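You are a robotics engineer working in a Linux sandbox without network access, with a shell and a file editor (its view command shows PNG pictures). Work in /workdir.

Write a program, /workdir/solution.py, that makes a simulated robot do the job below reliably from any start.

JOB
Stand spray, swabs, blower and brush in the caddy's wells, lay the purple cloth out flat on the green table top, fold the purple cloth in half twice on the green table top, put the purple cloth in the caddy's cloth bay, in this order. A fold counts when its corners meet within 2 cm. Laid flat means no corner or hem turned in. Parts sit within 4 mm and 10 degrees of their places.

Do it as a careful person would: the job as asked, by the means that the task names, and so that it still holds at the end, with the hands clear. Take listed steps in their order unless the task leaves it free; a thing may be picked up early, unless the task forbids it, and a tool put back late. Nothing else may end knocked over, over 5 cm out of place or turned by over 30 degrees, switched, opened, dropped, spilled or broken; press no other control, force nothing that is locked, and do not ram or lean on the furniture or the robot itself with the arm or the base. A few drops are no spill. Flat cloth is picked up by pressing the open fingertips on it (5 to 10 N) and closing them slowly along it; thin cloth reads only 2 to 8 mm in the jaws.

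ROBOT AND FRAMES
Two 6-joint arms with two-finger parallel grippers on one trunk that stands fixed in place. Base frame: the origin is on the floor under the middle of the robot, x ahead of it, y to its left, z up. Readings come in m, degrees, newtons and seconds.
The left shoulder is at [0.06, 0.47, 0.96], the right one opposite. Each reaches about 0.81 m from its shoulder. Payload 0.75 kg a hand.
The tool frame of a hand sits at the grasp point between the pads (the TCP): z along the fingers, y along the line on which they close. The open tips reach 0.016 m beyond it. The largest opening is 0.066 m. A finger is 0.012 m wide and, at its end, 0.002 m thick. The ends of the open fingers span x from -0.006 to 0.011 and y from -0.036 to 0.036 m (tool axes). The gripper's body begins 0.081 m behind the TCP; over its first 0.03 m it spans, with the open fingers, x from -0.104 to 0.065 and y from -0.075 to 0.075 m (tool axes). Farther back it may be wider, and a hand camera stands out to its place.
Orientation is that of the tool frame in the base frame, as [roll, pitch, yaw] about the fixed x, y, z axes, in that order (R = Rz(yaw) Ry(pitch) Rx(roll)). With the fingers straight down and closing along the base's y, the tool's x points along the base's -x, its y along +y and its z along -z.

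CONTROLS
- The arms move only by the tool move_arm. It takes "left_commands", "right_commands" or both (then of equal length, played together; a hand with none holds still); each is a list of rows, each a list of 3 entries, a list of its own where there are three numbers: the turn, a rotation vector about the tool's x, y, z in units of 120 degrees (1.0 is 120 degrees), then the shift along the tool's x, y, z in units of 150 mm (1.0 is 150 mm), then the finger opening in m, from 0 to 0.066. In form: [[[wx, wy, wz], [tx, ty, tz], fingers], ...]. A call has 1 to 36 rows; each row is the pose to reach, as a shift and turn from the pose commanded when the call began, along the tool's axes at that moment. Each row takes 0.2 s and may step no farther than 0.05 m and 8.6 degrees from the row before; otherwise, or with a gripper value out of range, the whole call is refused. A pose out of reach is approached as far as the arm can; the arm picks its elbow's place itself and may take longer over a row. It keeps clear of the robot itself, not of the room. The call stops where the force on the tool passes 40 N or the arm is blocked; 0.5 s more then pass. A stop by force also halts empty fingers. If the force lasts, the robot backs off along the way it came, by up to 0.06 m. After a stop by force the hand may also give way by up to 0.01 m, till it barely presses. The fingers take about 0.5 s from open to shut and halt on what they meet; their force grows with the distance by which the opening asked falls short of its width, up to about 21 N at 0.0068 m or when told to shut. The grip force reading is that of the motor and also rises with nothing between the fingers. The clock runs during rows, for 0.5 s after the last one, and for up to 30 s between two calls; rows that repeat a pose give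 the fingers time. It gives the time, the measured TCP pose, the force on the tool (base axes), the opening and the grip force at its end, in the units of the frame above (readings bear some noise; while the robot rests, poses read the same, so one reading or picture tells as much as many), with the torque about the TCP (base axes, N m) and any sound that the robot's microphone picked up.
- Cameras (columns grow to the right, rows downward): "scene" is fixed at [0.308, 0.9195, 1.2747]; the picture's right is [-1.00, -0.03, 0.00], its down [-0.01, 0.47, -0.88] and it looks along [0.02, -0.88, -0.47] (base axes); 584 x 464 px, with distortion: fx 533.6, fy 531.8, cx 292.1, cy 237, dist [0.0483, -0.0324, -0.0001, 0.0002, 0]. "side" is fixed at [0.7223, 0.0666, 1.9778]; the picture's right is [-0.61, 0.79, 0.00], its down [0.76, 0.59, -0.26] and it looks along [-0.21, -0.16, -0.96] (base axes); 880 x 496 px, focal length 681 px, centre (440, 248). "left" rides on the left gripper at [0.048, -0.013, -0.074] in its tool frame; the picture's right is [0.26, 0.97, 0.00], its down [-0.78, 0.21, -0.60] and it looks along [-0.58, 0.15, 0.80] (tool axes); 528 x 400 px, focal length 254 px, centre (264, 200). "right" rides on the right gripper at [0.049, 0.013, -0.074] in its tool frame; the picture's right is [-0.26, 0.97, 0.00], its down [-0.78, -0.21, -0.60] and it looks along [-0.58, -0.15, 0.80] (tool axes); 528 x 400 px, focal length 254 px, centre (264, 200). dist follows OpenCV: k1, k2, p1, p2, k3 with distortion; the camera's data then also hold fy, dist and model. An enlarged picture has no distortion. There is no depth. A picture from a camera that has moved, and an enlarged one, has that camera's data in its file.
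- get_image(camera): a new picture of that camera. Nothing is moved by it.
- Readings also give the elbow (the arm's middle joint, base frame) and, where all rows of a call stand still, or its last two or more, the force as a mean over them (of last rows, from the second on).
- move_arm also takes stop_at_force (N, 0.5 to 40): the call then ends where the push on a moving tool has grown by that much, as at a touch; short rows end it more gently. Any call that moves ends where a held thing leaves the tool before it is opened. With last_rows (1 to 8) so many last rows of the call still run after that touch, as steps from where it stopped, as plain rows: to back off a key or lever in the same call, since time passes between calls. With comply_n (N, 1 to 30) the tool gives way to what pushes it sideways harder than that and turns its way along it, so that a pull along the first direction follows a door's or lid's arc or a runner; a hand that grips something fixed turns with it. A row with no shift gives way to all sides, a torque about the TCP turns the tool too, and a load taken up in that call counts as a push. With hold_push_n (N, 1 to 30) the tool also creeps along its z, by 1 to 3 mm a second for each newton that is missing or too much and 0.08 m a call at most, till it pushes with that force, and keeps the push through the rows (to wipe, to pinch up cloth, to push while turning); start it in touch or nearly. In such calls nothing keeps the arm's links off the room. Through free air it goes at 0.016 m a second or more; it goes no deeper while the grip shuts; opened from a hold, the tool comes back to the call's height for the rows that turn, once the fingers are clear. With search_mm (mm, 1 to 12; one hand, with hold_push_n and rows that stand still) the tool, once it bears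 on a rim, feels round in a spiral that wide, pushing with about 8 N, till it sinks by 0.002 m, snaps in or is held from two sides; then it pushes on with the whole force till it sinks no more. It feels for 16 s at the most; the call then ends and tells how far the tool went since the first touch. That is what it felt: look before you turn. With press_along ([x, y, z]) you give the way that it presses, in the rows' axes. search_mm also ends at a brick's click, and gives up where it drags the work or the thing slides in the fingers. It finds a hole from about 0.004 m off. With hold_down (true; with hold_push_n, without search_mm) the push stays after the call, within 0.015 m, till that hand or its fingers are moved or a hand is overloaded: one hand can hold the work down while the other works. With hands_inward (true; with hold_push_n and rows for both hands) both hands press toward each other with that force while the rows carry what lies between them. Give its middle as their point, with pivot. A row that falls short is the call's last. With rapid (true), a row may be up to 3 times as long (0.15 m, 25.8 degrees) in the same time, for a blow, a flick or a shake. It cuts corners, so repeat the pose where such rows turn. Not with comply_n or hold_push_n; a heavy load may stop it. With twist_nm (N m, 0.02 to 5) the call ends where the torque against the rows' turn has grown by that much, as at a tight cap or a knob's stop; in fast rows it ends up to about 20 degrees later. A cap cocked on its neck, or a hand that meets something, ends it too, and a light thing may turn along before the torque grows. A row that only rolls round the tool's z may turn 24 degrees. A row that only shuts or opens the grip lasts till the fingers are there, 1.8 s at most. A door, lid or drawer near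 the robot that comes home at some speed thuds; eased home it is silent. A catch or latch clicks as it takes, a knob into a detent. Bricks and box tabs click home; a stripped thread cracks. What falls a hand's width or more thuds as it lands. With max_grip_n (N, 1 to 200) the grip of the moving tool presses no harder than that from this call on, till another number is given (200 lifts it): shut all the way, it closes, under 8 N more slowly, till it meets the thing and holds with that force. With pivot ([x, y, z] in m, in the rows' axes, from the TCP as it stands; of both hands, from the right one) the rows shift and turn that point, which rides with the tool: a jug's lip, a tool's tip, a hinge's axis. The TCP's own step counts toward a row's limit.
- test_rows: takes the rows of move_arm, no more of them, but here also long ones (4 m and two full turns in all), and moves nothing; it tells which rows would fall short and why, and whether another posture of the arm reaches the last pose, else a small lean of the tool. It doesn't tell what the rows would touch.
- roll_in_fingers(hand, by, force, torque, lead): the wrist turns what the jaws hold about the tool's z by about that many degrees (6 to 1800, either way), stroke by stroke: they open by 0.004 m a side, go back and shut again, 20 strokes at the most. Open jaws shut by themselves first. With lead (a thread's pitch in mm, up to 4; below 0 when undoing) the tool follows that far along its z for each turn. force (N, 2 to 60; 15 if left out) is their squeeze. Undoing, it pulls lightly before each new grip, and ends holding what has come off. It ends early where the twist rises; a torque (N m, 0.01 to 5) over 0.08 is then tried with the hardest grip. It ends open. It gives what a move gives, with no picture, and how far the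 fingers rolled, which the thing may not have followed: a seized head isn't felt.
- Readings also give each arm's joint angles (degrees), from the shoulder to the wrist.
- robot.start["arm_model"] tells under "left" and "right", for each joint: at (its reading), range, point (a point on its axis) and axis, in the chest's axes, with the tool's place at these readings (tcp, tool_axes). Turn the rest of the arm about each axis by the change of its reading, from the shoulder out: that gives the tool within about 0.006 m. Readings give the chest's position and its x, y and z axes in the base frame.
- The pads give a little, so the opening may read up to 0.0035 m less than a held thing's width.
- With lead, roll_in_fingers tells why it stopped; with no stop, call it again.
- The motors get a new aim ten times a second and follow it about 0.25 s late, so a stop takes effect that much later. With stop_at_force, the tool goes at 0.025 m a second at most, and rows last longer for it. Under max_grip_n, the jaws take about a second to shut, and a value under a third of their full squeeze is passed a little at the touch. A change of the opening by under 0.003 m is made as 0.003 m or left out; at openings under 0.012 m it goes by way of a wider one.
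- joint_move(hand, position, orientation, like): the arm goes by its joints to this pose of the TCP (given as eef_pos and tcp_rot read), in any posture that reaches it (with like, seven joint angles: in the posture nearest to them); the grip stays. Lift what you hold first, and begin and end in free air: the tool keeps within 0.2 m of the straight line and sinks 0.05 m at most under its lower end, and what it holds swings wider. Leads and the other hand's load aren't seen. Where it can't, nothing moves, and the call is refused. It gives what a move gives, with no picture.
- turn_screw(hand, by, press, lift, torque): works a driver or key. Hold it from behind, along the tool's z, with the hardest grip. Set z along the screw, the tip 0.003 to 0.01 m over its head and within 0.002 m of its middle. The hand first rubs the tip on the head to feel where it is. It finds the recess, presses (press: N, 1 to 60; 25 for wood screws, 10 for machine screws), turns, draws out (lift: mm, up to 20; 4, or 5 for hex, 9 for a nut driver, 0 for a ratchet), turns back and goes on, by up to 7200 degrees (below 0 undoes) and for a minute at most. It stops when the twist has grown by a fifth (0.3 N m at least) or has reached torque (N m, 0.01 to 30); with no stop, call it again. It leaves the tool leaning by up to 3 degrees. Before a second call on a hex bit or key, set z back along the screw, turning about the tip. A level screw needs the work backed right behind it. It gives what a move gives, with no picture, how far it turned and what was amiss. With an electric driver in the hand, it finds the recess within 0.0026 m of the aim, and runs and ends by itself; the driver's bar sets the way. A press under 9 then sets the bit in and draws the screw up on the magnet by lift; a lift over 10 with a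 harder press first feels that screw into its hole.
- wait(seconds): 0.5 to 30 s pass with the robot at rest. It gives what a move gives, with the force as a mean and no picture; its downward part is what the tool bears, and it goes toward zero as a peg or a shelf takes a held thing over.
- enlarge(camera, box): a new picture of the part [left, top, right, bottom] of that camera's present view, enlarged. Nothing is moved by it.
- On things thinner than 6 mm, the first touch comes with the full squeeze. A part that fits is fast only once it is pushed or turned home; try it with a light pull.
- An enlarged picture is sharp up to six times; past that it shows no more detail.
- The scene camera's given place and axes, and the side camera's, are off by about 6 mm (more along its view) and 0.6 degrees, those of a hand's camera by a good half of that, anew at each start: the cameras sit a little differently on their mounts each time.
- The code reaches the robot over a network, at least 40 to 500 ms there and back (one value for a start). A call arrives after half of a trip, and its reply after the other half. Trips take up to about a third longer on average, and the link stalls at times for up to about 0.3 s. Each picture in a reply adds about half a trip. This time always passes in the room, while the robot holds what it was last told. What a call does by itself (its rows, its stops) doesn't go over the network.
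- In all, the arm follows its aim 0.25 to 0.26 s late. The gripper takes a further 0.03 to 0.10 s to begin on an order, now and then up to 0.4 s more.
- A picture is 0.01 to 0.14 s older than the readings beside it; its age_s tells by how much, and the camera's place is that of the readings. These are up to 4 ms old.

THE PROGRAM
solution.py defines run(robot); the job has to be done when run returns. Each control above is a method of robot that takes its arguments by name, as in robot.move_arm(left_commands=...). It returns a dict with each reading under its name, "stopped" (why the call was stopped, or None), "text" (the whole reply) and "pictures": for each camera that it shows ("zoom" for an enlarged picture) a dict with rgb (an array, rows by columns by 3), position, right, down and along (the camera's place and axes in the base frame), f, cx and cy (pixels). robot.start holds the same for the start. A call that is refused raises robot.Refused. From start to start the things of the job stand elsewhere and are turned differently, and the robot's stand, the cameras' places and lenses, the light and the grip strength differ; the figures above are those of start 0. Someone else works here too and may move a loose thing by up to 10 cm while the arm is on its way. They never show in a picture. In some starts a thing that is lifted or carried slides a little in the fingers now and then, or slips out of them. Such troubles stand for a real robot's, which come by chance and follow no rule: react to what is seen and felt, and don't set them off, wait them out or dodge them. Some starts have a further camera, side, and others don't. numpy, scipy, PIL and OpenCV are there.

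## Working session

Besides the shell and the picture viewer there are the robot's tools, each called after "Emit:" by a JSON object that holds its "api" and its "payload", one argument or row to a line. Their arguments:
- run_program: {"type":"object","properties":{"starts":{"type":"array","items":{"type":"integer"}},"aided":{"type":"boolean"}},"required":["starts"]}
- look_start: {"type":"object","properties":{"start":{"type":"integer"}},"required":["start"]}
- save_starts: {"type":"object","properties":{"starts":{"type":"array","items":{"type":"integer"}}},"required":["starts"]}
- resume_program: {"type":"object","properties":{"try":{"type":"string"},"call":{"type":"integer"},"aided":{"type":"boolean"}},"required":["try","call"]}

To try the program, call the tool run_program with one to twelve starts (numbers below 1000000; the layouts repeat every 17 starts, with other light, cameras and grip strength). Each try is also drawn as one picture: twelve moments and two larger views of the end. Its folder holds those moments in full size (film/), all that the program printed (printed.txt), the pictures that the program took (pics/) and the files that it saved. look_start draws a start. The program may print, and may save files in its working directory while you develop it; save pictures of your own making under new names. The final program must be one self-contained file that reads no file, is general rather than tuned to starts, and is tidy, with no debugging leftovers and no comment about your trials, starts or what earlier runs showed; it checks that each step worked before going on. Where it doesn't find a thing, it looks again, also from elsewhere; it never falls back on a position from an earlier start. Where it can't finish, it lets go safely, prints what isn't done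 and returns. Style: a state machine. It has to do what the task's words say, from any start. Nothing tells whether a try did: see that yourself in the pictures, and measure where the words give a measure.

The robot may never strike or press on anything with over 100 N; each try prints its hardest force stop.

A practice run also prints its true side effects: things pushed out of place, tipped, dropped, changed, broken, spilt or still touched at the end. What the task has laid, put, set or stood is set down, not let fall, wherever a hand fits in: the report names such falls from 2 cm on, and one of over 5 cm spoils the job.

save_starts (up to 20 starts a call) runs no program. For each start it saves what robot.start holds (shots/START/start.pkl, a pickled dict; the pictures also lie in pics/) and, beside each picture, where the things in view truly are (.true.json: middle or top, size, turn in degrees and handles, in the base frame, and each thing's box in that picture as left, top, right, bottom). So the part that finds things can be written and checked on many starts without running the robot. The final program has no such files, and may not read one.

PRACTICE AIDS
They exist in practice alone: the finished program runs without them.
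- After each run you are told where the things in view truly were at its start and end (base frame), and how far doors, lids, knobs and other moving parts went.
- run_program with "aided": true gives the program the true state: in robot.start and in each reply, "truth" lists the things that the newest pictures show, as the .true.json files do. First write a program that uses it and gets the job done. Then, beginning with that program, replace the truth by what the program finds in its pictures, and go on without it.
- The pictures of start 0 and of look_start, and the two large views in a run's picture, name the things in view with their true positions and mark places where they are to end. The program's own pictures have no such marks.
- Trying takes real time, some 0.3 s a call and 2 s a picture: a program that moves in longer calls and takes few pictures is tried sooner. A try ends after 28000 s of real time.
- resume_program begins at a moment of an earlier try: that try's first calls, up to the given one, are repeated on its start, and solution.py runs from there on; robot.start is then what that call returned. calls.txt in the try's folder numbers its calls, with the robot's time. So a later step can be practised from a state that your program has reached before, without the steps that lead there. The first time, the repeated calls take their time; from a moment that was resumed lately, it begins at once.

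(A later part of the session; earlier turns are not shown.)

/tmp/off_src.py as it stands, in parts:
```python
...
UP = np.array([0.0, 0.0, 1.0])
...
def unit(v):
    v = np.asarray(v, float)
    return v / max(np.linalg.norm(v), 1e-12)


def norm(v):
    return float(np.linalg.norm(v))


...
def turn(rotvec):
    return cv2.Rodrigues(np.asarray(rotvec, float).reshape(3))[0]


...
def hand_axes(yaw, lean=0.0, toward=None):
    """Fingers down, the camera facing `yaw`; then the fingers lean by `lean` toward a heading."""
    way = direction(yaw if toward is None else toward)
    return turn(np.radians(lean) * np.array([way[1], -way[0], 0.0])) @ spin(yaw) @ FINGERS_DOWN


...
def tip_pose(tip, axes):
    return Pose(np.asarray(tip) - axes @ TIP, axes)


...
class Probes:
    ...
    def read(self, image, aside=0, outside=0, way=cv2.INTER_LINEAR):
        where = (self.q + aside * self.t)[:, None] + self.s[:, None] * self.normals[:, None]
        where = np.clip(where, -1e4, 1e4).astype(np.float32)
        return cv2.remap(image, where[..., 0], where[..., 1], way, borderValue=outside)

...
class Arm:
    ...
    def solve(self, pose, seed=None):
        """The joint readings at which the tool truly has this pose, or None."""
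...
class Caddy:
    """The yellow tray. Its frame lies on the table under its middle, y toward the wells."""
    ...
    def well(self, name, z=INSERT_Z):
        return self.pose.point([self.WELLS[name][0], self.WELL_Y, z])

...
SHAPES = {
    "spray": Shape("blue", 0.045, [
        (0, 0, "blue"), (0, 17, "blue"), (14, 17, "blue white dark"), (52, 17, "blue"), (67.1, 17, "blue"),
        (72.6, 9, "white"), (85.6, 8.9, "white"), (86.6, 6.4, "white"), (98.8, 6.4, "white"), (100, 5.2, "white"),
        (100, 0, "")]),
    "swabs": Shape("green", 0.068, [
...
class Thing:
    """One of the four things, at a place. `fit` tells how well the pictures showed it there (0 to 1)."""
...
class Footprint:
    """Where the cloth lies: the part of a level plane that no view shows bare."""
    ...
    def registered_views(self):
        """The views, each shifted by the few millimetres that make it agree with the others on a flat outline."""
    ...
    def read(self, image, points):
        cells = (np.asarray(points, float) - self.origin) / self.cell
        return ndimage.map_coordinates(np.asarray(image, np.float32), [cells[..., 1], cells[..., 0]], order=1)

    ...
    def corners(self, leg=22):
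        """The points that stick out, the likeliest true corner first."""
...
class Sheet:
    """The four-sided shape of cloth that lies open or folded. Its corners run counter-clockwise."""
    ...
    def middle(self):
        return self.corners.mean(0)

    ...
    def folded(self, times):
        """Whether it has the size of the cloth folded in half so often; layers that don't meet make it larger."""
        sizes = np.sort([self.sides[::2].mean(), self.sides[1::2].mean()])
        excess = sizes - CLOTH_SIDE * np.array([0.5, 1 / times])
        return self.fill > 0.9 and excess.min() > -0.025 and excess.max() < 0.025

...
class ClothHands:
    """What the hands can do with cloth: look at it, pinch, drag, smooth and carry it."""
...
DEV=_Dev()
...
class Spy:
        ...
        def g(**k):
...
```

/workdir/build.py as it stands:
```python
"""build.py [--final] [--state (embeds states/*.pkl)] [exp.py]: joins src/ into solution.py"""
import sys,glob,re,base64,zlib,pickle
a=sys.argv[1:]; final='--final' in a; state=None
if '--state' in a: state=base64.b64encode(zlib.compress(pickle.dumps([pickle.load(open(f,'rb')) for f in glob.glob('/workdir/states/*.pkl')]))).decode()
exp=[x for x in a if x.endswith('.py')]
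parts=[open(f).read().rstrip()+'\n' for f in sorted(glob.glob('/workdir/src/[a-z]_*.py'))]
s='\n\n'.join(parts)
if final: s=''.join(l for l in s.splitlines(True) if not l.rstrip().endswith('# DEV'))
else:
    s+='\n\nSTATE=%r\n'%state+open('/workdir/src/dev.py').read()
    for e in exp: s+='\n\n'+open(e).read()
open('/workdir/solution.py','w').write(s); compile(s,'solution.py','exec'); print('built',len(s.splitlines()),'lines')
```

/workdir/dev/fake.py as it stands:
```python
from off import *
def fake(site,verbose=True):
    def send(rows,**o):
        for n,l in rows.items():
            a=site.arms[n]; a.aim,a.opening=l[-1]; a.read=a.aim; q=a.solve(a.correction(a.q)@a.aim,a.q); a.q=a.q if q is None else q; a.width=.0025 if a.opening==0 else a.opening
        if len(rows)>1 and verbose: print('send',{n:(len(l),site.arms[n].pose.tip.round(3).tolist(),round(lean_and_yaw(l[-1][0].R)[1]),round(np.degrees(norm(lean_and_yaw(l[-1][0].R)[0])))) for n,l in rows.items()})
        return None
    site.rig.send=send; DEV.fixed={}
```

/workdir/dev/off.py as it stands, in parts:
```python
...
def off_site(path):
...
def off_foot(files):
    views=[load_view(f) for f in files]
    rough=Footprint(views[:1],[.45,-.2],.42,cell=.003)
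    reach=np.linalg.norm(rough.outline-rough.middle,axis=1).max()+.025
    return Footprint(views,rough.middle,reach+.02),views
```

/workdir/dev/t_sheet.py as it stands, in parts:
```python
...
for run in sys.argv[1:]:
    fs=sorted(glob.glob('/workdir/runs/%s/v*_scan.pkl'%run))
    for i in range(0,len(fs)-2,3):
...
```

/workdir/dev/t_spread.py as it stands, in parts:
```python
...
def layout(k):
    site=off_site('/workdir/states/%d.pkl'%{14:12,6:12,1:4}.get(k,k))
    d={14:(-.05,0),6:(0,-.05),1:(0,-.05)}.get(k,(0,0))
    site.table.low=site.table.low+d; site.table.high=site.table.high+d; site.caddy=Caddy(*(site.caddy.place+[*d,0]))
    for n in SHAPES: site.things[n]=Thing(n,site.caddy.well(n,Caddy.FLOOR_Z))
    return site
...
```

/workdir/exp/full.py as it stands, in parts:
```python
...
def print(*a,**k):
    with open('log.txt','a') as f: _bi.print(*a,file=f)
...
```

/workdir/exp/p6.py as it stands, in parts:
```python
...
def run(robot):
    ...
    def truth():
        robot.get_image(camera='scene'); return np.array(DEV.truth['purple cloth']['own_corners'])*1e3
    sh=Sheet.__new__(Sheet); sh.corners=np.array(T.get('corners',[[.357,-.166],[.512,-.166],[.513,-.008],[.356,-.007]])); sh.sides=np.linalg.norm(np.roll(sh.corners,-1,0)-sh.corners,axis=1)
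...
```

View /workdir/dev/m.png

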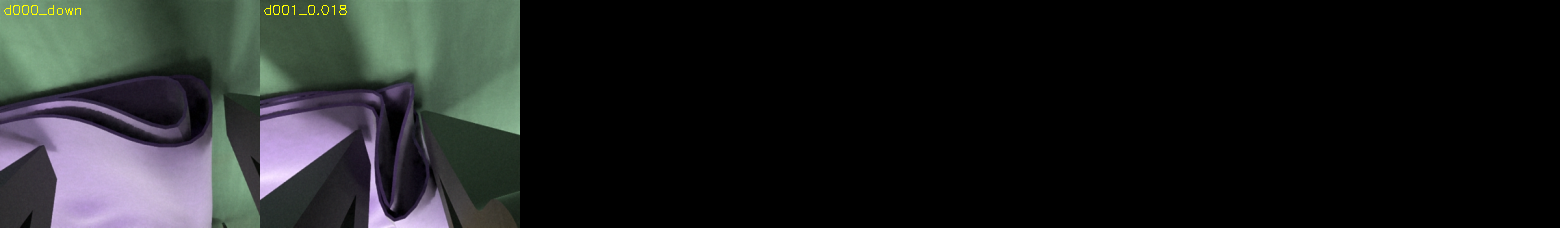

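```bash
cd /workdir && python3 build.py exp/full.py >/dev/null; cat > /tmp/t.py <<'E'
import sys; sys.path.insert(0,'/workdir/dev')
from t_spread import *
site=layout(3); fake(site,False); H=ClothHands(site)
for hand,y in (('right',-.15),('left',-.024)):
  a=site.arms[hand]; print(np.degrees(a.limits).round().tolist())
  for yaw,lean in ((90,37),(-90,-37),(90,20),(-90,-20),(90,0),(-90,0)) if hand=='right' else ((-90,20),(90,-20),(-90,0),(90,0)):
    for roll in (0,20,35):
        R=turn(np.radians(roll)*np.cross(-UP,[1,0,0]))@hand_axes(yaw,lean); q=a.solve(tip_pose([.37,y,.735],R))
        print(hand,yaw,lean,roll,None if q is None else np.degrees(q).round())
E
python3 /tmp/t.py
```

```text
[[-175.0, 175.0], [-104.0, 70.0], [2.0, 178.0], [-175.0, 175.0], [-105.0, 126.0], [-175.0, 175.0]]
right 90 37 0 [  32.   35.  116.   76.   31. -129.]
right 90 37 20 [  38.   33.  127.  130.   25. -190.]
right 90 37 35 [ 43.  35. 132. -15. -37. -47.]
right -90 -37 0 [ 32.  35. 117.  77.  32.  49.]
right -90 -37 20 [ 37.  33. 127. 130.  26. -11.]
right -90 -37 35 [ 42.  36. 133. -16. -38. 133.]
right 90 20 0 [ 39.  34. 109.  31.  29. -81.]
right 90 20 20 None
right 90 20 35 [  53.   32.  127. -146.   21.   96.]
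right -90 -20 0 [ 39.  34. 110.  32.  28.  98.]
right -90 -20 20 None
right -90 -20 35 [  52.   32.  128. -149.   22.  278.]
right 90 0 0 [ 47.  38.  96.  -3.  46. -45.]
right 90 0 20 [ 54.  34. 108. -36.  30.  -9.]
right 90 0 35 [ 61.  35. 114. -74.  31.  32.]
right -90 0 0 [ 46.  38.  97.  -2.  45. 135.]
right -90 0 20 [ 54.  34. 110. -37.  29. 171.]
right -90 0 35 [ 60.  35. 116. -76.  31. 214.]
[[-175.0, 175.0], [-104.0, 70.0], [2.0, 178.0], [-175.0, 175.0], [-105.0, 126.0], [-175.0, 175.0]]
left -90 20 0 [ 54.  51.  71.  19.  41. -48.]
left -90 20 20 [ 60.  47.  84. -15.  21. -19.]
left -90 20 35 [ 65.  47.  90. -67.  21.  30.]
left 90 -20 0 [ 53.  51.  73.  20.  40. 131.]
left 90 -20 20 [ 60.  46.  86. -15.  20. 161.]
left 90 -20 35 [ 65.  47.  91. -70.  20. 212.]
left -90 0 0 [ 58.  65.  41.   2.  73. -32.]
left -90 0 20 [ 64.  57.  61. -20.  55. -14.]
left -90 0 35 [ 69.  56.  68. -42.  50.   6.]
left 90 0 0 [ 57.  63.  45.   2.  71. 148.]
left 90 0 20 [ 64.  56.  63. -21.  53. 166.]
left 90 0 35 [ 69.  55.  70. -43.  49. 187.]
```

```bash
cd /workdir
for r in runs/051_*; do echo "== $r"; grep -E "scan d|pair.*True|laid (True|False)|^trouble|^smooth|shift|^fold|^END" $r/log.txt | sed -E 's/ +scan (d[0-9]+) area ([0-9.]+) *(PART)? *open ([0-9.]+).*/[\1 \2\3]/; s/ +pair (.*) True/\1/; s/ +laid (True|False) short ([0-9.]+).*/\1;/; s/^(smooth|fold).*/\1/; s/ +shift.*/shift/; s/^trouble: (.{25}).*/!\1/' | tr '\n' ' ' | cut -c1-900; echo; done
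```

```text
== runs/051_start0
[d000 0.23] shift [d001 0.29] #1+63 q0.11 #3+3 q0.55 False; !the right hand did not ge !the left hand was stopped !the left hand was stopped !the left hand was stopped !the left hand was stopped [d004 0.39PART] [d005 0.48] [d006 0.57] [d007 0.61] [d008 0.64] [d009 0.64] #1+10 q0.56 #2+26 q0.45 True; [d012 0.75] #0+11 q0.81 #3+27 q0.90 True; [d015 0.73] shift [d016 0.73] #1+11 q0.84 #0+34 q0.12 False; [d019 0.90] shift [d020 0.90PART] smooth [d021 0.90PART] #2+11 q0.83 #1+10 q0.37 False; [d024 0.97] smooth [d025 0.96] shift [d026 0.98] fold [d027 0.98] END TIMEUP 

== runs/051_start1
!no hand can take the brus [d000 0.23] shift [d001 0.25] #0+1 q0.80 #2+2 q0.43 False; [d004 0.63] shift [d005 0.66PART] #1+3 q0.36 #2+4 q0.33 True; [d008 0.93PART] #0+5 q0.89 #3+3 q0.92 True; [d011 0.94PART] #1+3 q0.90 #2+3 q0.80 True; [d014 0.91PART] #0+5 q0.75 #3+3 q0.88 True; [d017 0.93PART] #1+4 q0.83 #0+32 q0.32 False; [d020 0.85] #2+2 q0.84 #1+28 q0.91 END TIMEUP 

== runs/051_start11
[d000 0.25] shift [d001 0.28] #3+5 q0.37 #2+6 q0.86 False; [d004 1.01] fold [d007 0.51] fold [d010 0.26] [d013 0.26] END done 

== runs/051_start12
[d000 0.22] #0+2 q0.75 #3+28 q0.03 False; [d003 0.84] #1+4 q0.61 #2+3 q0.93 True; [d006 0.91] #0+4 q0.77 #1+24 q0.16 False; [d009 0.92] smooth [d010 0.92] #0+2 q0.73 #1+24 q0.83 False; [d013 0.91] #0+2 q0.71 #1+24 q0.87 False; [d016 0.85] smooth [d017 0.85] #3+5 q0.22 #0+2 q0.53 False; [d020 1.00] smooth [d021 1.00] fold END TIMEUP 

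== runs/051_start14
!the right hand was stoppe !the right hand was stoppe !the right hand was stoppe !the right hand was stoppe [d000 0.25] #0+4 q0.33 #2+4 q0.75 True; [d003 0.34] shift [d004 0.35] #1+5 q0.34 #0+26 q0.33 False; [d007 0.92] smooth [d008 0.92] #2+6 q0.94 #3+3 q0.70 True; [d011 0.82] #1+27 q0.00 #0+4 q0.74 True; [d014 0.75] shift [d015 0.75] #2+18 q0.28 #1+55 q0.09 False; [d018 0.70] #3+12 q0.15 #2+28 q0.61 False; [d021 0.90] smooth [d022 0.90] #0+7 q0.91 #3+22 q0.23 False; [d025 0.88] smooth [d026 0.87] #1+12 q0.00 #0+6 q0.54 END TIMEUP 

== runs/051_start2
[d000 0.17] shift [d001 0.18] #1+55 q0.68 #3+23 q0.29 False; [d004 0.80] #1+6 q0.56 #2+6 q0.92 True; [d007 0.89] shift [d008 0.90] #0+7 q0.85 #3+7 q0.49 True; [d011 0.86] shift [d012 0.86] #1+8 q0.49 #2+7 q0.80 True; [d015 0.89] shift [d016 0.89] #0+7 q0.78 #3+6 q0.79 True; [d019 0.86] #1+5 q0.72 #2+8 q0.69 True; [d022 0.89] shift [d023 0.89] #0+4 q0.44 #1+44 q0.57 END TIMEUP 

== runs/051_start3
[d000 0.23] shift [d001 0.28] #3+2 q0.82 #2+3 q0.86 False; [d004 0.99] smooth [d005 0.99] #0+3 q0.86 #3+3 q0.85 False; [d008 1.00] smooth [d009 1.00] smooth [d010 1.00] #1+3 q0.46 #0+2 q0.80 False; [d013 1.00] fold [d016 0.51] fold [d019 0.29] [d022 0.31] END done 

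== runs/051_start4
[d000 0.19] shift [d001 0.21] #0+0 q0.48 #3+0 q0.38 !the cloth was not carried [d002 0.32] [d003 0.41] [d004 0.45] #0+112 q0.00 #3+1 q0.31 False; [d007 0.70] shift [d008 0.82] #1+1 q0.62 #2+4 q0.93 True; [d011 0.93] #0+1 q0.70 #3+2 q0.89 True; [d014 0.93] #1+1 q0.59 #0+26 q0.89 False; [d017 0.89] #2+1 q0.74 #3+23 q0.81 True; [d020 0.81] #1+3 q0.59 #2+25 q0.76 False; [d023 0.87] #0+1 q0.78 #1+6 q0.00 END TIMEUP 

== runs/051_start6
[d000 0.20] shift [d001 0.22] #0+3 q0.59 #2+3 q0.93 True; [d004 0.41] [d005 0.51PART] [d006 0.53] shift [d007 0.54PART] !no two corners of the clo [d008 0.54] !no two corners of the clo [d009 0.54] !no two corners of the clo [d010 0.54] #1+30 q0.00 #2+27 q0.00 True; [d013 0.68] #0+4 q0.87 #1+60 q0.61 !the cloth was not carried [d014 0.26] #2+45 q0.00 #0+117 q0.24 False; [d017 0.38PART] shift [d018 0.41] #3+63 q0.12 #1+2 q0.68 True; [d021 0.36] shift [d022 0.40] #0+4 q0.84 #1+37 q0.03 END TIMEUP 

== runs/051_start7
!the right hand was stoppe [d000 0.20] shift [d001 0.24] #3+3 q0.44 #2+3 q0.92 False; [d004 0.96] smooth [d005 0.97] fold [d006 0.98] [d009 0.51] fold [d012 0.27] [d015 0.27] END done 

== runs/051_start8
[d000 0.26] shift [d001 0.27] #0+0 q0.15 #2+2 q0.89 True; [d004 0.46] shift [d005 0.51PART] #1+1 q0.47 #2+0 q0.73 True; [d008 0.86PART] #0+1 q0.90 #1+40 q0.92 False; [d011 0.86] #3+1 q0.69 #0+1 q0.65 False; [d014 0.98PART] smooth [d015 0.97PART] smooth [d016 0.98PART] smooth [d017 0.99PART] smooth [d018 0.99PART] #2+2 q0.86 #1+0 q0.88 True; END TIMEUP 

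== runs/051_start9
[d000 0.21] shift [d001 0.23] #3+4 q0.39 #2+2 q0.79 False; [d004 0.95] [d005 0.93] #0+4 q0.89 #3+2 q0.89 False; [d008 0.94] smooth [d009 0.93] smooth [d010 0.94] shift [d011 0.95] #1+5 q0.54 #0+27 q0.72 False; [d014 0.90] #2+5 q0.68 #1+1 q0.37 False; [d017 0.92] #3+5 q0.94 #2+2 q0.57 False; [d020 1.00] smooth [d021 1.00] fold [d022 1.00] [d025 0.51] fold END TIMEUP 
```

```bash
cd /workdir && cat dev/off.py; cat dev/t_spread.py | head -30; ls runs/051_start0/ | head -30 | tr '\n' ' '
```

```text
"""offline helpers: from off import *; site=off_site('runs/X')"""
import sys,glob,pickle,os
sys.path.insert(0,'/workdir')
src='\n\n'.join(open(f).read() for f in sorted(glob.glob('/workdir/src/[a-z]_*.py')))+'\nSTATE=None\n'+open('/workdir/src/dev.py').read()
open('/tmp/off_src.py','w').write(src)
exec(compile(src,'/tmp/off_src.py','exec'))
def off_site(path):
    S=pickle.load(open(path if path.endswith('.pkl') else path+'/state.pkl','rb'))
    for h in HANDS: S['start']['pictures'][h]['rgb']=np.zeros((400,528,3),'u1')
    class _R: start=S['start']
    rig=Rig(_R); site=Site(rig)
    for h,a in rig.arms.items():
        a.errors=S['errors'][h]; site.fingers[h]=np.unpackbits(S['fingers'][h])[:400*528].reshape(400,528)>0
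    site.balance=S.get('balance',site.balance); site.caddy=Caddy(*S['caddy']); site.table=Table.__new__(Table); site.table.low,site.table.high=S['table']
    return site
def off_foot(files):
    views=[load_view(f) for f in files]
    rough=Footprint(views[:1],[.45,-.2],.42,cell=.003)
    reach=np.linalg.norm(rough.outline-rough.middle,axis=1).max()+.025
    return Footprint(views,rough.middle,reach+.02),views
import sys; sys.path.insert(0,'/workdir/dev')
from fake import *
import time
def square(site,o,ang=0,S=.303):
    fp=Footprint.__new__(Footprint); c=o+np.array([S/2,-S/2]); half=.25
    fp.cell=.001; fp.origin=c-half; g=np.arange(500)*.001; P=np.stack(np.broadcast_arrays(fp.origin[0]+g[None],fp.origin[1]+g[:,None]),-1)-c
    fp.mask=(abs(P@direction(ang))<S/2)&(abs(P@direction(ang+90))<S/2); fp.layers=np.float32([fp.mask]*2); fp.seen=np.ones((2,500,500),bool); fp.pictures=[np.ones((500,500,3),'f')*100]*2
    contour=max(cv2.findContours(np.uint8(fp.mask),cv2.RETR_EXTERNAL,cv2.CHAIN_APPROX_NONE)[0],key=len); fp.outline=fp.evenly(fp.origin+contour[:,0]*.001); fp.middle=c; fp.found=True; fp.area=S*S; fp.known=fp.seen[0]
    return fp
def layout(k):
    site=off_site('/workdir/states/%d.pkl'%{14:12,6:12,1:4}.get(k,k))
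    d={14:(-.05,0),6:(0,-.05),1:(0,-.05)}.get(k,(0,0))
    site.table.low=site.table.low+d; site.table.high=site.table.high+d; site.caddy=Caddy(*(site.caddy.place+[*d,0]))
    for n in SHAPES: site.things[n]=Thing(n,site.caddy.well(n,Caddy.FLOOR_Z))
    return site
if __name__=='__main__':
  for k in map(int,sys.argv[1:]):
    site=layout(k); fake(site); H=ClothHands(site); S=Spreader(H); H.stretch=lambda:.28
    print('==== layout',k,site.table.low,site.caddy.place); t=time.time()
    try: S.open_out(square(site,np.array([S.edge+.02,S.lane+.011])))
    except Trouble as e: print('TROUBLE',e)
    print('cpu %.1f'%(time.time()-t))
calls.txt d000_scan.png d001_scan.png d002_hang.png d003_laid.png d004_scan.png d005_scan.png d006_scan.png d007_scan.png d008_scan.png d009_scan.png d010_hang.png d011_laid.png d012_scan.png d013_hang.png d014_laid.png d015_scan.png d016_scan.png d017_hang.png d018_laid.png d019_scan.png d020_scan.png d021_scan.png d022_hang.png d023_laid.png d024_scan.png d025_scan.png d026_scan.png d027_scan.png d028_up.png 
```

```bash
cd /workdir && cat > dev/scans.py <<'E'
"""all cloth scans of some runs: scans(globs) yields (name, site, footprint, true corners in my frame)"""
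import sys; sys.path.insert(0,'/workdir/dev')
from off import *
def scans(pattern,lo=0,hi=9,only=None):
    for r in sorted(glob.glob(pattern)):
        if not os.path.exists(r+'/state.pkl'): continue
        site=off_site(r); files=sorted(glob.glob(r+'/v*_scan.pkl')); groups=[]
        for n in SHAPES: site.things[n]=Thing(n,site.caddy.well(n,Caddy.FLOOR_Z))
        for i in range(0,len(files)-2,3):
            if only is not None and i//3 not in only: continue
            cache='/tmp/sc/%s_%d.pkl'%(os.path.basename(r),i//3); os.makedirs('/tmp/sc',exist_ok=True)
            fp,views=off_foot(files[i:i+3])
            if not fp.found or not lo<=fp.area/.0961<=hi: continue
            DEV.truth=views[-1].d['truth']; t=DEV.truth.get('purple cloth')
            yield '%s:%d'%(os.path.basename(r).replace('start',''),i//3),site,fp,None if not t else DEV.mine(site,t['own_corners'])
def draw(name,fp,true,marks=(),size=300,half=.2,poly=None):
    im=np.clip(np.where(fp.seen[0][...,None],fp.pictures[0],fp.pictures[-1])*1.3,0,255).astype('u1')
    k=size/(2*half); g=np.linspace(half,-half,size); P=np.stack(np.broadcast_arrays(fp.middle[0]+g[:,None],fp.middle[1]+g[None]),-1)
    im=np.ascontiguousarray(np.stack([fp.read(im[...,c],P) for c in range(3)],-1).astype('u1'))
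    px=lambda p:(int((half-(p[1]-fp.middle[1]))*k),int((half-(p[0]-fp.middle[0]))*k))
    for p,b in list(zip(fp.outline,fp.blur))[::3]: cv2.circle(im,px(p),1,(255,255,255) if b<.003 else (255,128,0) if b<.006 else (255,0,0),-1)
    if poly is not None: cv2.polylines(im,[np.array([px(p) for p in poly])],True,(90,90,90),1)
    for i,p in enumerate([] if true is None else true): cv2.circle(im,px(p),4,(255,255,0),1); cv2.putText(im,str(i),(px(p)[0]+5,px(p)[1]+14),0,.5,(0,0,0),2)
    for c in fp.corners:
        if c.quality>.1: cv2.putText(im,'%d'%(c.quality*100),(px(c.tip)[0]-10,px(c.tip)[1]-5),0,.38,(255,0,0),1)
    for a,b in marks: cv2.arrowedLine(im,px(a),px(b),(0,255,255),2,tipLength=.07)
    cv2.putText(im,'%s %.2f'%(name,fp.area/.0961),(2,12),0,.42,(0,0,0),1); return im
def sheet_of(ims,cols,path='/workdir/dev/m.png'):
    ims=ims+[0*ims[0]]*(-len(ims)%cols); cv2.imwrite(path,np.vstack([np.hstack(ims[i:i+cols]) for i in range(0,len(ims),cols)])[...,::-1])
if __name__=='__main__':
    sheet_of([draw(n,fp,t) for n,s,fp,t in scans(sys.argv[1],only=eval(sys.argv[2]))],6)
E
python3 dev/scans.py '/workdir/runs/051_*' '[0,1]'
```

```text
(no output)
```

View /workdir/dev/m.png

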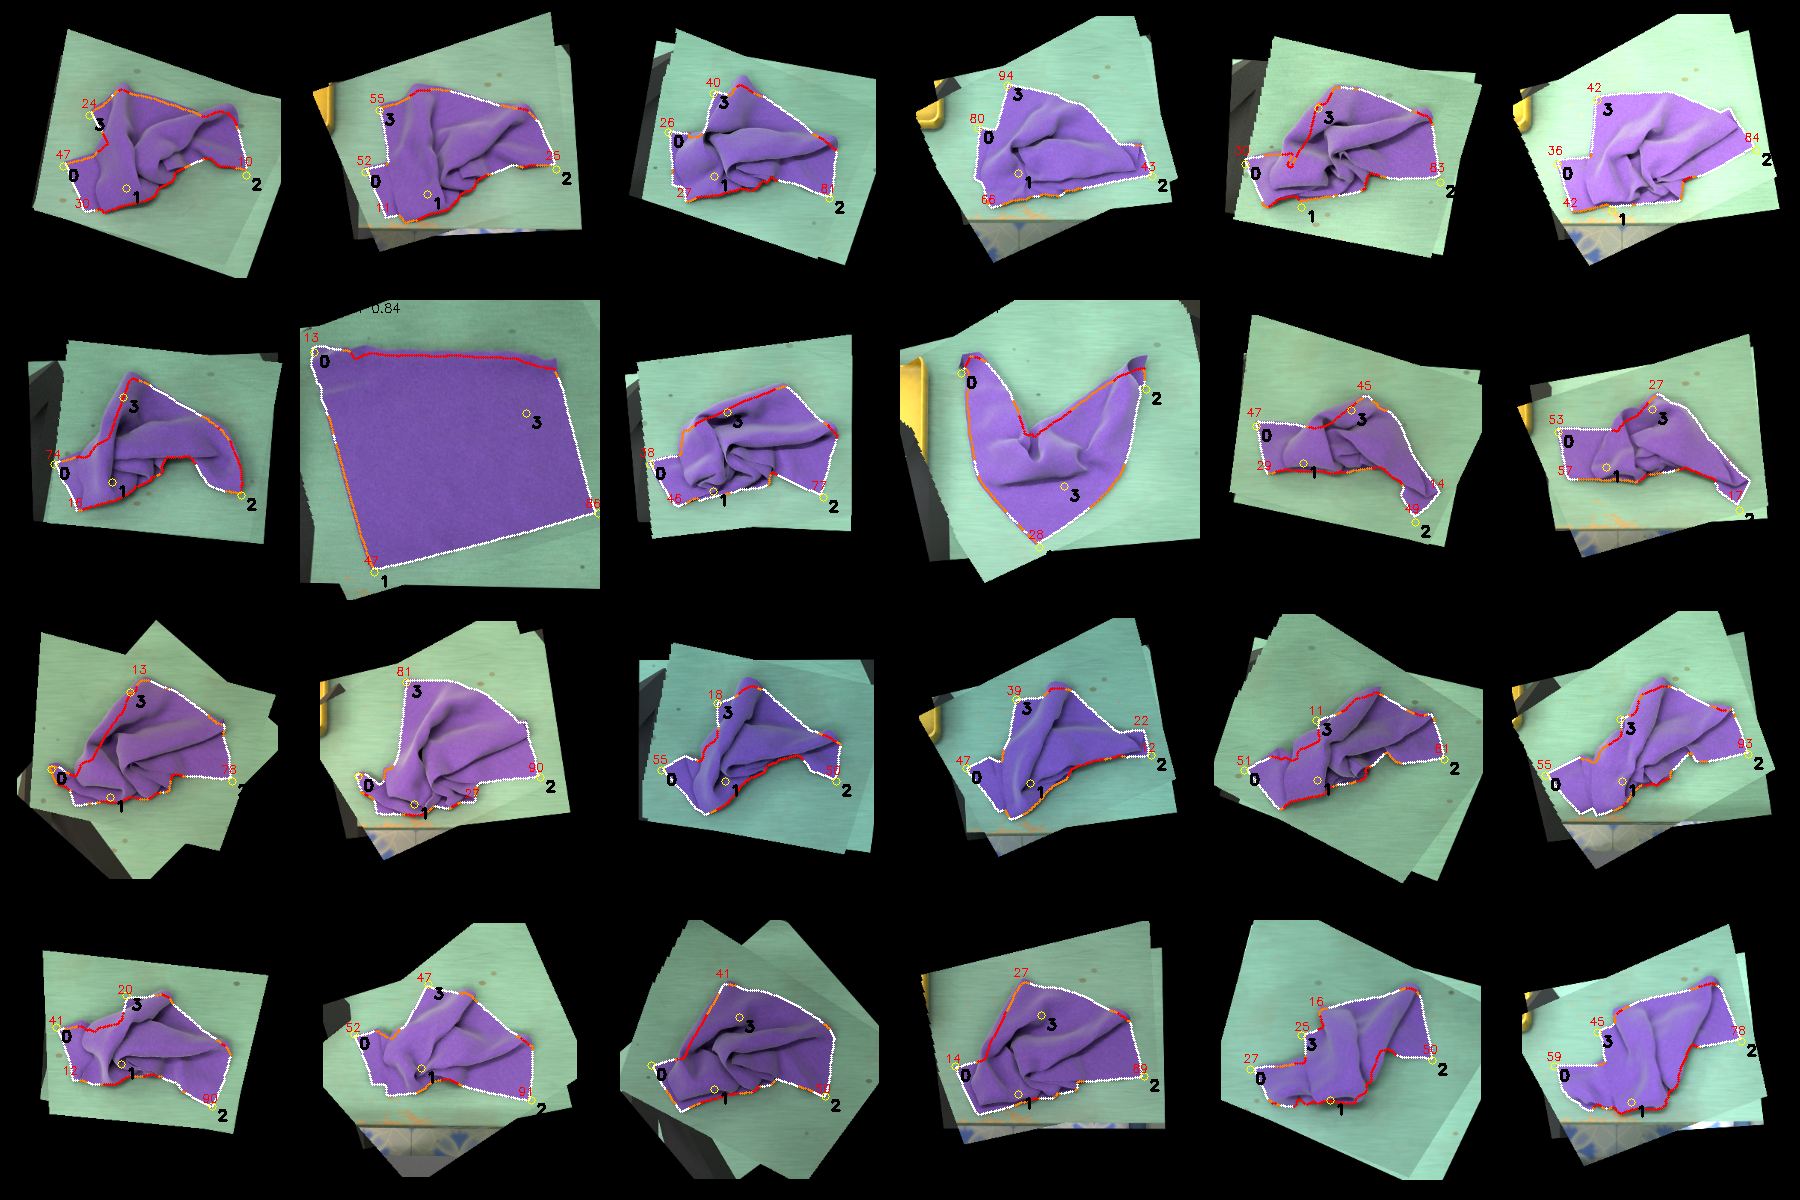

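```bash
cd /workdir && cat > /tmp/t.py <<'E'
import sys; sys.path.insert(0,'/workdir/dev')
from scans import *
ims=[]
for n,s,fp,t in scans('/workdir/runs/051_*',lo=.935):
    sh=Sheet(fp); im=draw(n,fp,t,size=300,half=.215); cv2.putText(im,n+' '+' '.join('%d'%(l*1e3) for l in sh.lacks),(2,294),0,.45,(255,255,0),1); ims.append(im)
print(len(ims)); sheet_of(ims[:24],6)
E
python3 /tmp/t.py
```

```text
28
```

View /workdir/dev/m.png

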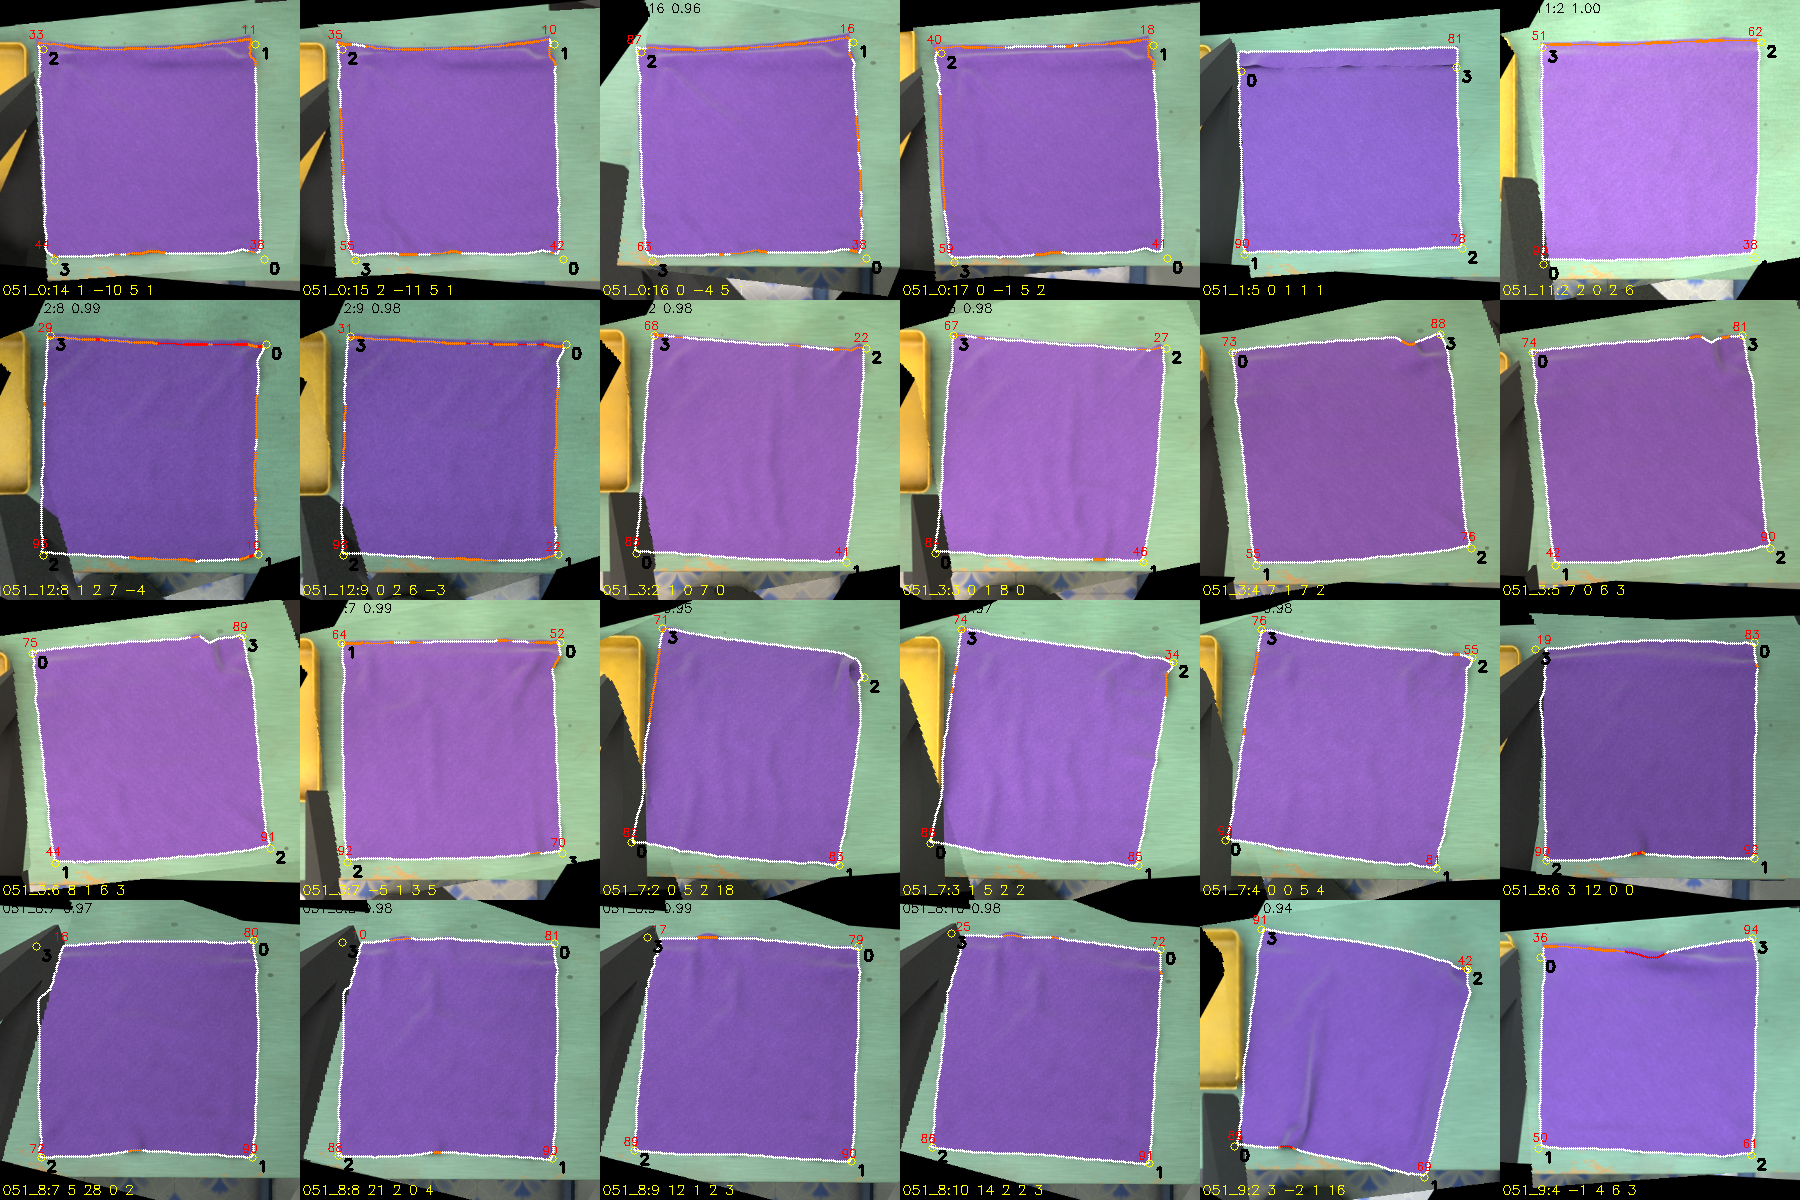

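```bash
cd /workdir && cat > /tmp/t.py <<'E'
import sys; sys.path.insert(0,'/workdir/dev')
from scans import *
r=lambda a:(np.array(a)*1e3).round().astype(int).tolist()
def local(cloth,sh,k):
    lines=[]
    for other in (k-1,k+1):
        way=unit(sh.corners[other%4]-sh.corners[k]); d=cloth.outline-sh.corners[k]; u,v=d@way,d@[way[1],-way[0]]
        pick=(u>.03)&(u<.085)&(abs(v)<.02)
        if pick.sum()<10: return 1
        b,a=np.polyfit(u[pick],v[pick],1); n=np.array([way[1],-way[0]]); nn=unit(n-b*way); lines.append((nn,nn@(sh.corners[k]+a*n)))
    tip=np.linalg.solve([lines[0][0],lines[1][0]],[lines[0][1],lines[1][1]])
    return ((cloth.outline-tip)@unit(sh.middle-tip)).min()
for n,s,fp,t in scans('/workdir/runs/051_*',lo=.89):
    fp=Footprint(fp.registered_views(),fp.middle,.26); sh=Sheet(fp)
    err=[np.linalg.norm(t[:,:2]-c,axis=1).min() for c in sh.corners]; z=[t[np.linalg.norm(t[:,:2]-c,axis=1).argmin(),2]-.74 for c in sh.corners]
    print(n[4:].ljust(6),'a%.2f'%(fp.area/.0961),'' if fp.whole else 'P',r(sh.sides),'lack',r(sh.lacks),'loc',r([local(fp,sh,k) for k in range(4)]),'rais',r(sh.raised),'err',r(err),'z',max(r(z)))
E
python3 /tmp/t.py | sed 's/, /,/g'
```

```text
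0:12   a0.90 P [281,302,292,307] lack [2,4,4,10] loc [2,-1,3,-2] rais [3,0,2,1] err [22,11,14,9] z 20
0:13   a0.90 P [283,302,286,307] lack [3,2,4,5] loc [2,-3,3,-2] rais [2,0,1,1] err [23,11,12,9] z 19
0:14   a0.97  [310,294,307,302] lack [3,-10,7,2] loc [6,0,6,0] rais [3,0,0,1] err [5,8,13,13] z 9
0:15   a0.96  [310,292,305,302] lack [2,-10,7,3] loc [5,-1,3,0] rais [2,2,2,1] err [4,8,14,11] z 9
0:16   a0.98  [309,296,316,301] lack [2,-5,8,3] loc [3,-5,4,0] rais [2,0,2,1] err [4,5,14,13] z 10
0:17   a0.98  [312,302,310,299] lack [3,-2,6,3] loc [4,-4,1,0] rais [3,1,1,1] err [5,10,11,12] z 11
1:4    a0.93 P [315,285,305,288] lack [3,1,-1,2] loc [3,2,-2,1] rais [1,0,1,1] err [30,24,6,4] z 13
1:5    a0.94 P [313,288,313,288] lack [1,1,3,2] loc [1,2,1,-2] rais [2,0,0,1] err [29,28,3,2] z 10
1:6    a0.91 P [311,290,311,271] lack [-1,2,4,2] loc [1,1,2,1] rais [1,0,1,1] err [30,27,3,3] z 14
1:7    a0.93 P [311,287,311,287] lack [1,0,2,4] loc [1,0,2,3] rais [2,0,0,2] err [25,30,2,2] z 12
11:2   a1.01  [313,313,305,311] lack [2,1,2,6] loc [3,-1,-1,4] rais [0,1,0,1] err [5,5,4,4] z 1
12:2   a0.91  [310,290,310,271] lack [-2,0,4,7] loc [1,3,4,5] rais [1,2,0,3] err [34,23,4,3] z 14
12:3   a0.92  [282,312,282,312] lack [2,2,7,2] loc [4,-2,4,0] rais [2,2,1,3] err [21,2,5,24] z 6
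12:4   a0.92  [282,310,282,313] lack [2,1,8,2] loc [3,-2,4,0] rais [2,1,2,3] err [21,2,6,24] z 6
12:5   a0.91  [311,276,316,281] lack [-2,6,7,-1] loc [-3,3,0,-2] rais [1,0,3,1] err [2,5,29,24] z 3
12:8   a1.00  [312,309,313,304] lack [2,4,6,-4] loc [0,2,6,-2] rais [2,0,2,1] err [5,7,11,10] z 12
12:9   a1.00  [312,309,312,303] lack [2,3,6,-4] loc [0,2,3,-2] rais [2,0,2,1] err [4,7,12,10] z 10
14:3   a0.92  [281,299,315,301] lack [-1,13,8,8] loc [-4,13,1,5] rais [9,2,0,4] err [7,39,8,5] z 22
14:4   a0.92  [287,291,308,309] lack [1,11,11,4] loc [-5,11,2,-2] rais [2,1,0,2] err [2,43,8,2] z 10
14:9   a0.90  [301,285,311,279] lack [1,6,4,7] loc [2,5,1,8] rais [1,2,0,1] err [30,27,4,2] z 1
14:10  a0.90  [303,284,308,279] lack [2,6,4,4] loc [3,3,1,2] rais [1,2,0,1] err [30,28,4,3] z 1
2:4    a0.90  [312,280,316,266] lack [0,-8,1,7] loc [2,-6,1,6] rais [2,0,2,1] err [39,29,7,9] z 29
3:2    a0.99  [313,305,307,305] lack [0,1,8,0] loc [-2,-2,3,0] rais [2,0,1,2] err [2,3,3,3] z 2
3:3    a0.99  [313,305,305,305] lack [1,1,9,0] loc [-2,-1,2,0] rais [1,0,1,2] err [2,2,6,2] z 2
3:4    a1.00  [308,314,308,311] lack [7,2,7,3] loc [-6,-1,4,2] rais [1,1,1,1] err [9,4,4,3] z 2
3:5    a1.00  [310,313,308,313] lack [9,1,7,3] loc [-5,-2,3,2] rais [1,1,1,1] err [9,4,4,4] z 1
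3:6    a1.00  [310,311,307,311] lack [6,3,6,4] loc [-5,-1,3,2] rais [1,1,1,1] err [6,5,4,4] z 1
3:7    a1.00  [302,314,310,308] lack [-4,0,4,5] loc [-5,-2,2,2] rais [1,1,0,1] err [11,2,5,4] z 5
4:7    a0.93  [282,311,290,306] lack [-3,2,3,0] loc [3,1,0,1] rais [2,0,1,1] err [20,1,3,23] z 12
4:8    a0.93  [284,315,287,308] lack [-1,3,4,0] loc [3,3,3,1] rais [1,0,1,1] err [23,2,1,23] z 10
7:2    a0.96  [316,299,303,304] lack [1,6,3,19] loc [1,-1,0,6] rais [2,0,1,1] err [2,8,1,31] z 4
7:3    a0.97  [317,297,299,307] lack [2,6,2,3] loc [1,0,0,-3] rais [2,0,1,2] err [1,8,1,3] z 4
7:4    a0.98  [302,304,310,312] lack [1,1,6,5] loc [0,-2,0,-3] rais [2,0,1,2] err [5,2,4,5] z 5
8:6    a0.98 P [309,315,298,307] lack [3,16,0,1] loc [2,-1,1,4] rais [2,0,0,0] err [3,16,1,1] z 3
8:7    a0.97 P [307,309,305,315] lack [30,0,2,5] loc [-14,0,5,2] rais [0,1,0,1] err [7,2,6,6] z 3
8:8    a0.98 P [314,311,304,303] lack [23,1,2,4] loc [-2,1,4,1] rais [0,1,0,1] err [11,1,5,4] z 3
8:9    a0.99 P [314,313,306,300] lack [15,1,2,4] loc [-1,0,4,1] rais [0,1,1,1] err [10,1,2,3] z 3
8:10   a0.99 P [315,315,307,296] lack [15,2,3,3] loc [0,1,5,1] rais [0,1,1,1] err [9,2,2,2] z 3
9:2    a0.95  [307,275,315,313] lack [4,-3,1,17] loc [2,2,7,4] rais [1,0,1,2] err [3,10,4,17] z 5
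9:3    a0.93  [304,276,315,312] lack [3,2,0,19] loc [1,1,6,3] rais [1,1,1,3] err [2,10,7,20] z 6
9:4    a0.94  [285,307,309,307] lack [1,4,6,4] loc [1,5,7,8] rais [5,1,1,0] err [15,2,3,9] z 1
9:5    a0.93  [284,306,308,309] lack [0,4,5,6] loc [2,5,1,8] rais [5,1,1,0] err [15,2,4,10] z 1
9:6    a0.94 P [310,278,314,308] lack [5,-3,5,7] loc [7,-1,5,2] rais [0,0,1,1] err [9,23,4,8] z 1
9:7    a0.95  [279,313,309,311] lack [-1,5,6,5] loc [1,5,2,5] rais [3,1,1,1] err [22,3,5,6] z 2
9:8    a0.90  [256,304,307,306] lack [1,1,4,4] loc [8,-3,5,12] rais [2,0,1,1] err [50,8,2,1] z 1
9:9    a0.92  [305,304,276,312] lack [8,2,1,-3] loc [20,5,-1,-1] rais [1,1,0,3] err [8,4,7,29] z 1
9:10   a1.00  [314,306,306,311] lack [8,1,2,1] loc [-2,0,2,-1] rais [1,0,1,2] err [6,5,5,2] z 9
9:11   a1.00  [305,311,308,313] lack [5,1,2,2] loc [-2,0,2,-1] rais [0,1,0,2] err [1,5,6,4] z 10
9:12   a1.00  [310,312,307,309] lack [6,2,2,2] loc [-2,0,3,-1] rais [0,0,1,2] err [3,5,4,4] z 10
```

```bash
cd /workdir && cat > /tmp/t.py <<'E'
import sys; sys.path.insert(0,'/workdir/dev')
from scans import *
ims=[];last=None
for n,s,fp,t in scans('/workdir/runs/051_*',lo=.31,hi=.875):
    if last is not None and abs(last[1]-fp.area)<.002 and last[0]==n.split(':')[0]: continue
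    last=(n.split(':')[0],fp.area)
    if Sheet(fp).folded(1) and Sheet(fp).fill>.97: continue
    im=draw(n,fp,t,size=250,half=.25); cv2.putText(im,n[4:]+' %.2f'%(fp.area/.0961),(2,244),0,.45,(255,255,0),1); ims.append(im)
print(len(ims)); sheet_of(ims[:35],7)
E
python3 /tmp/t.py
```

```text
36
```

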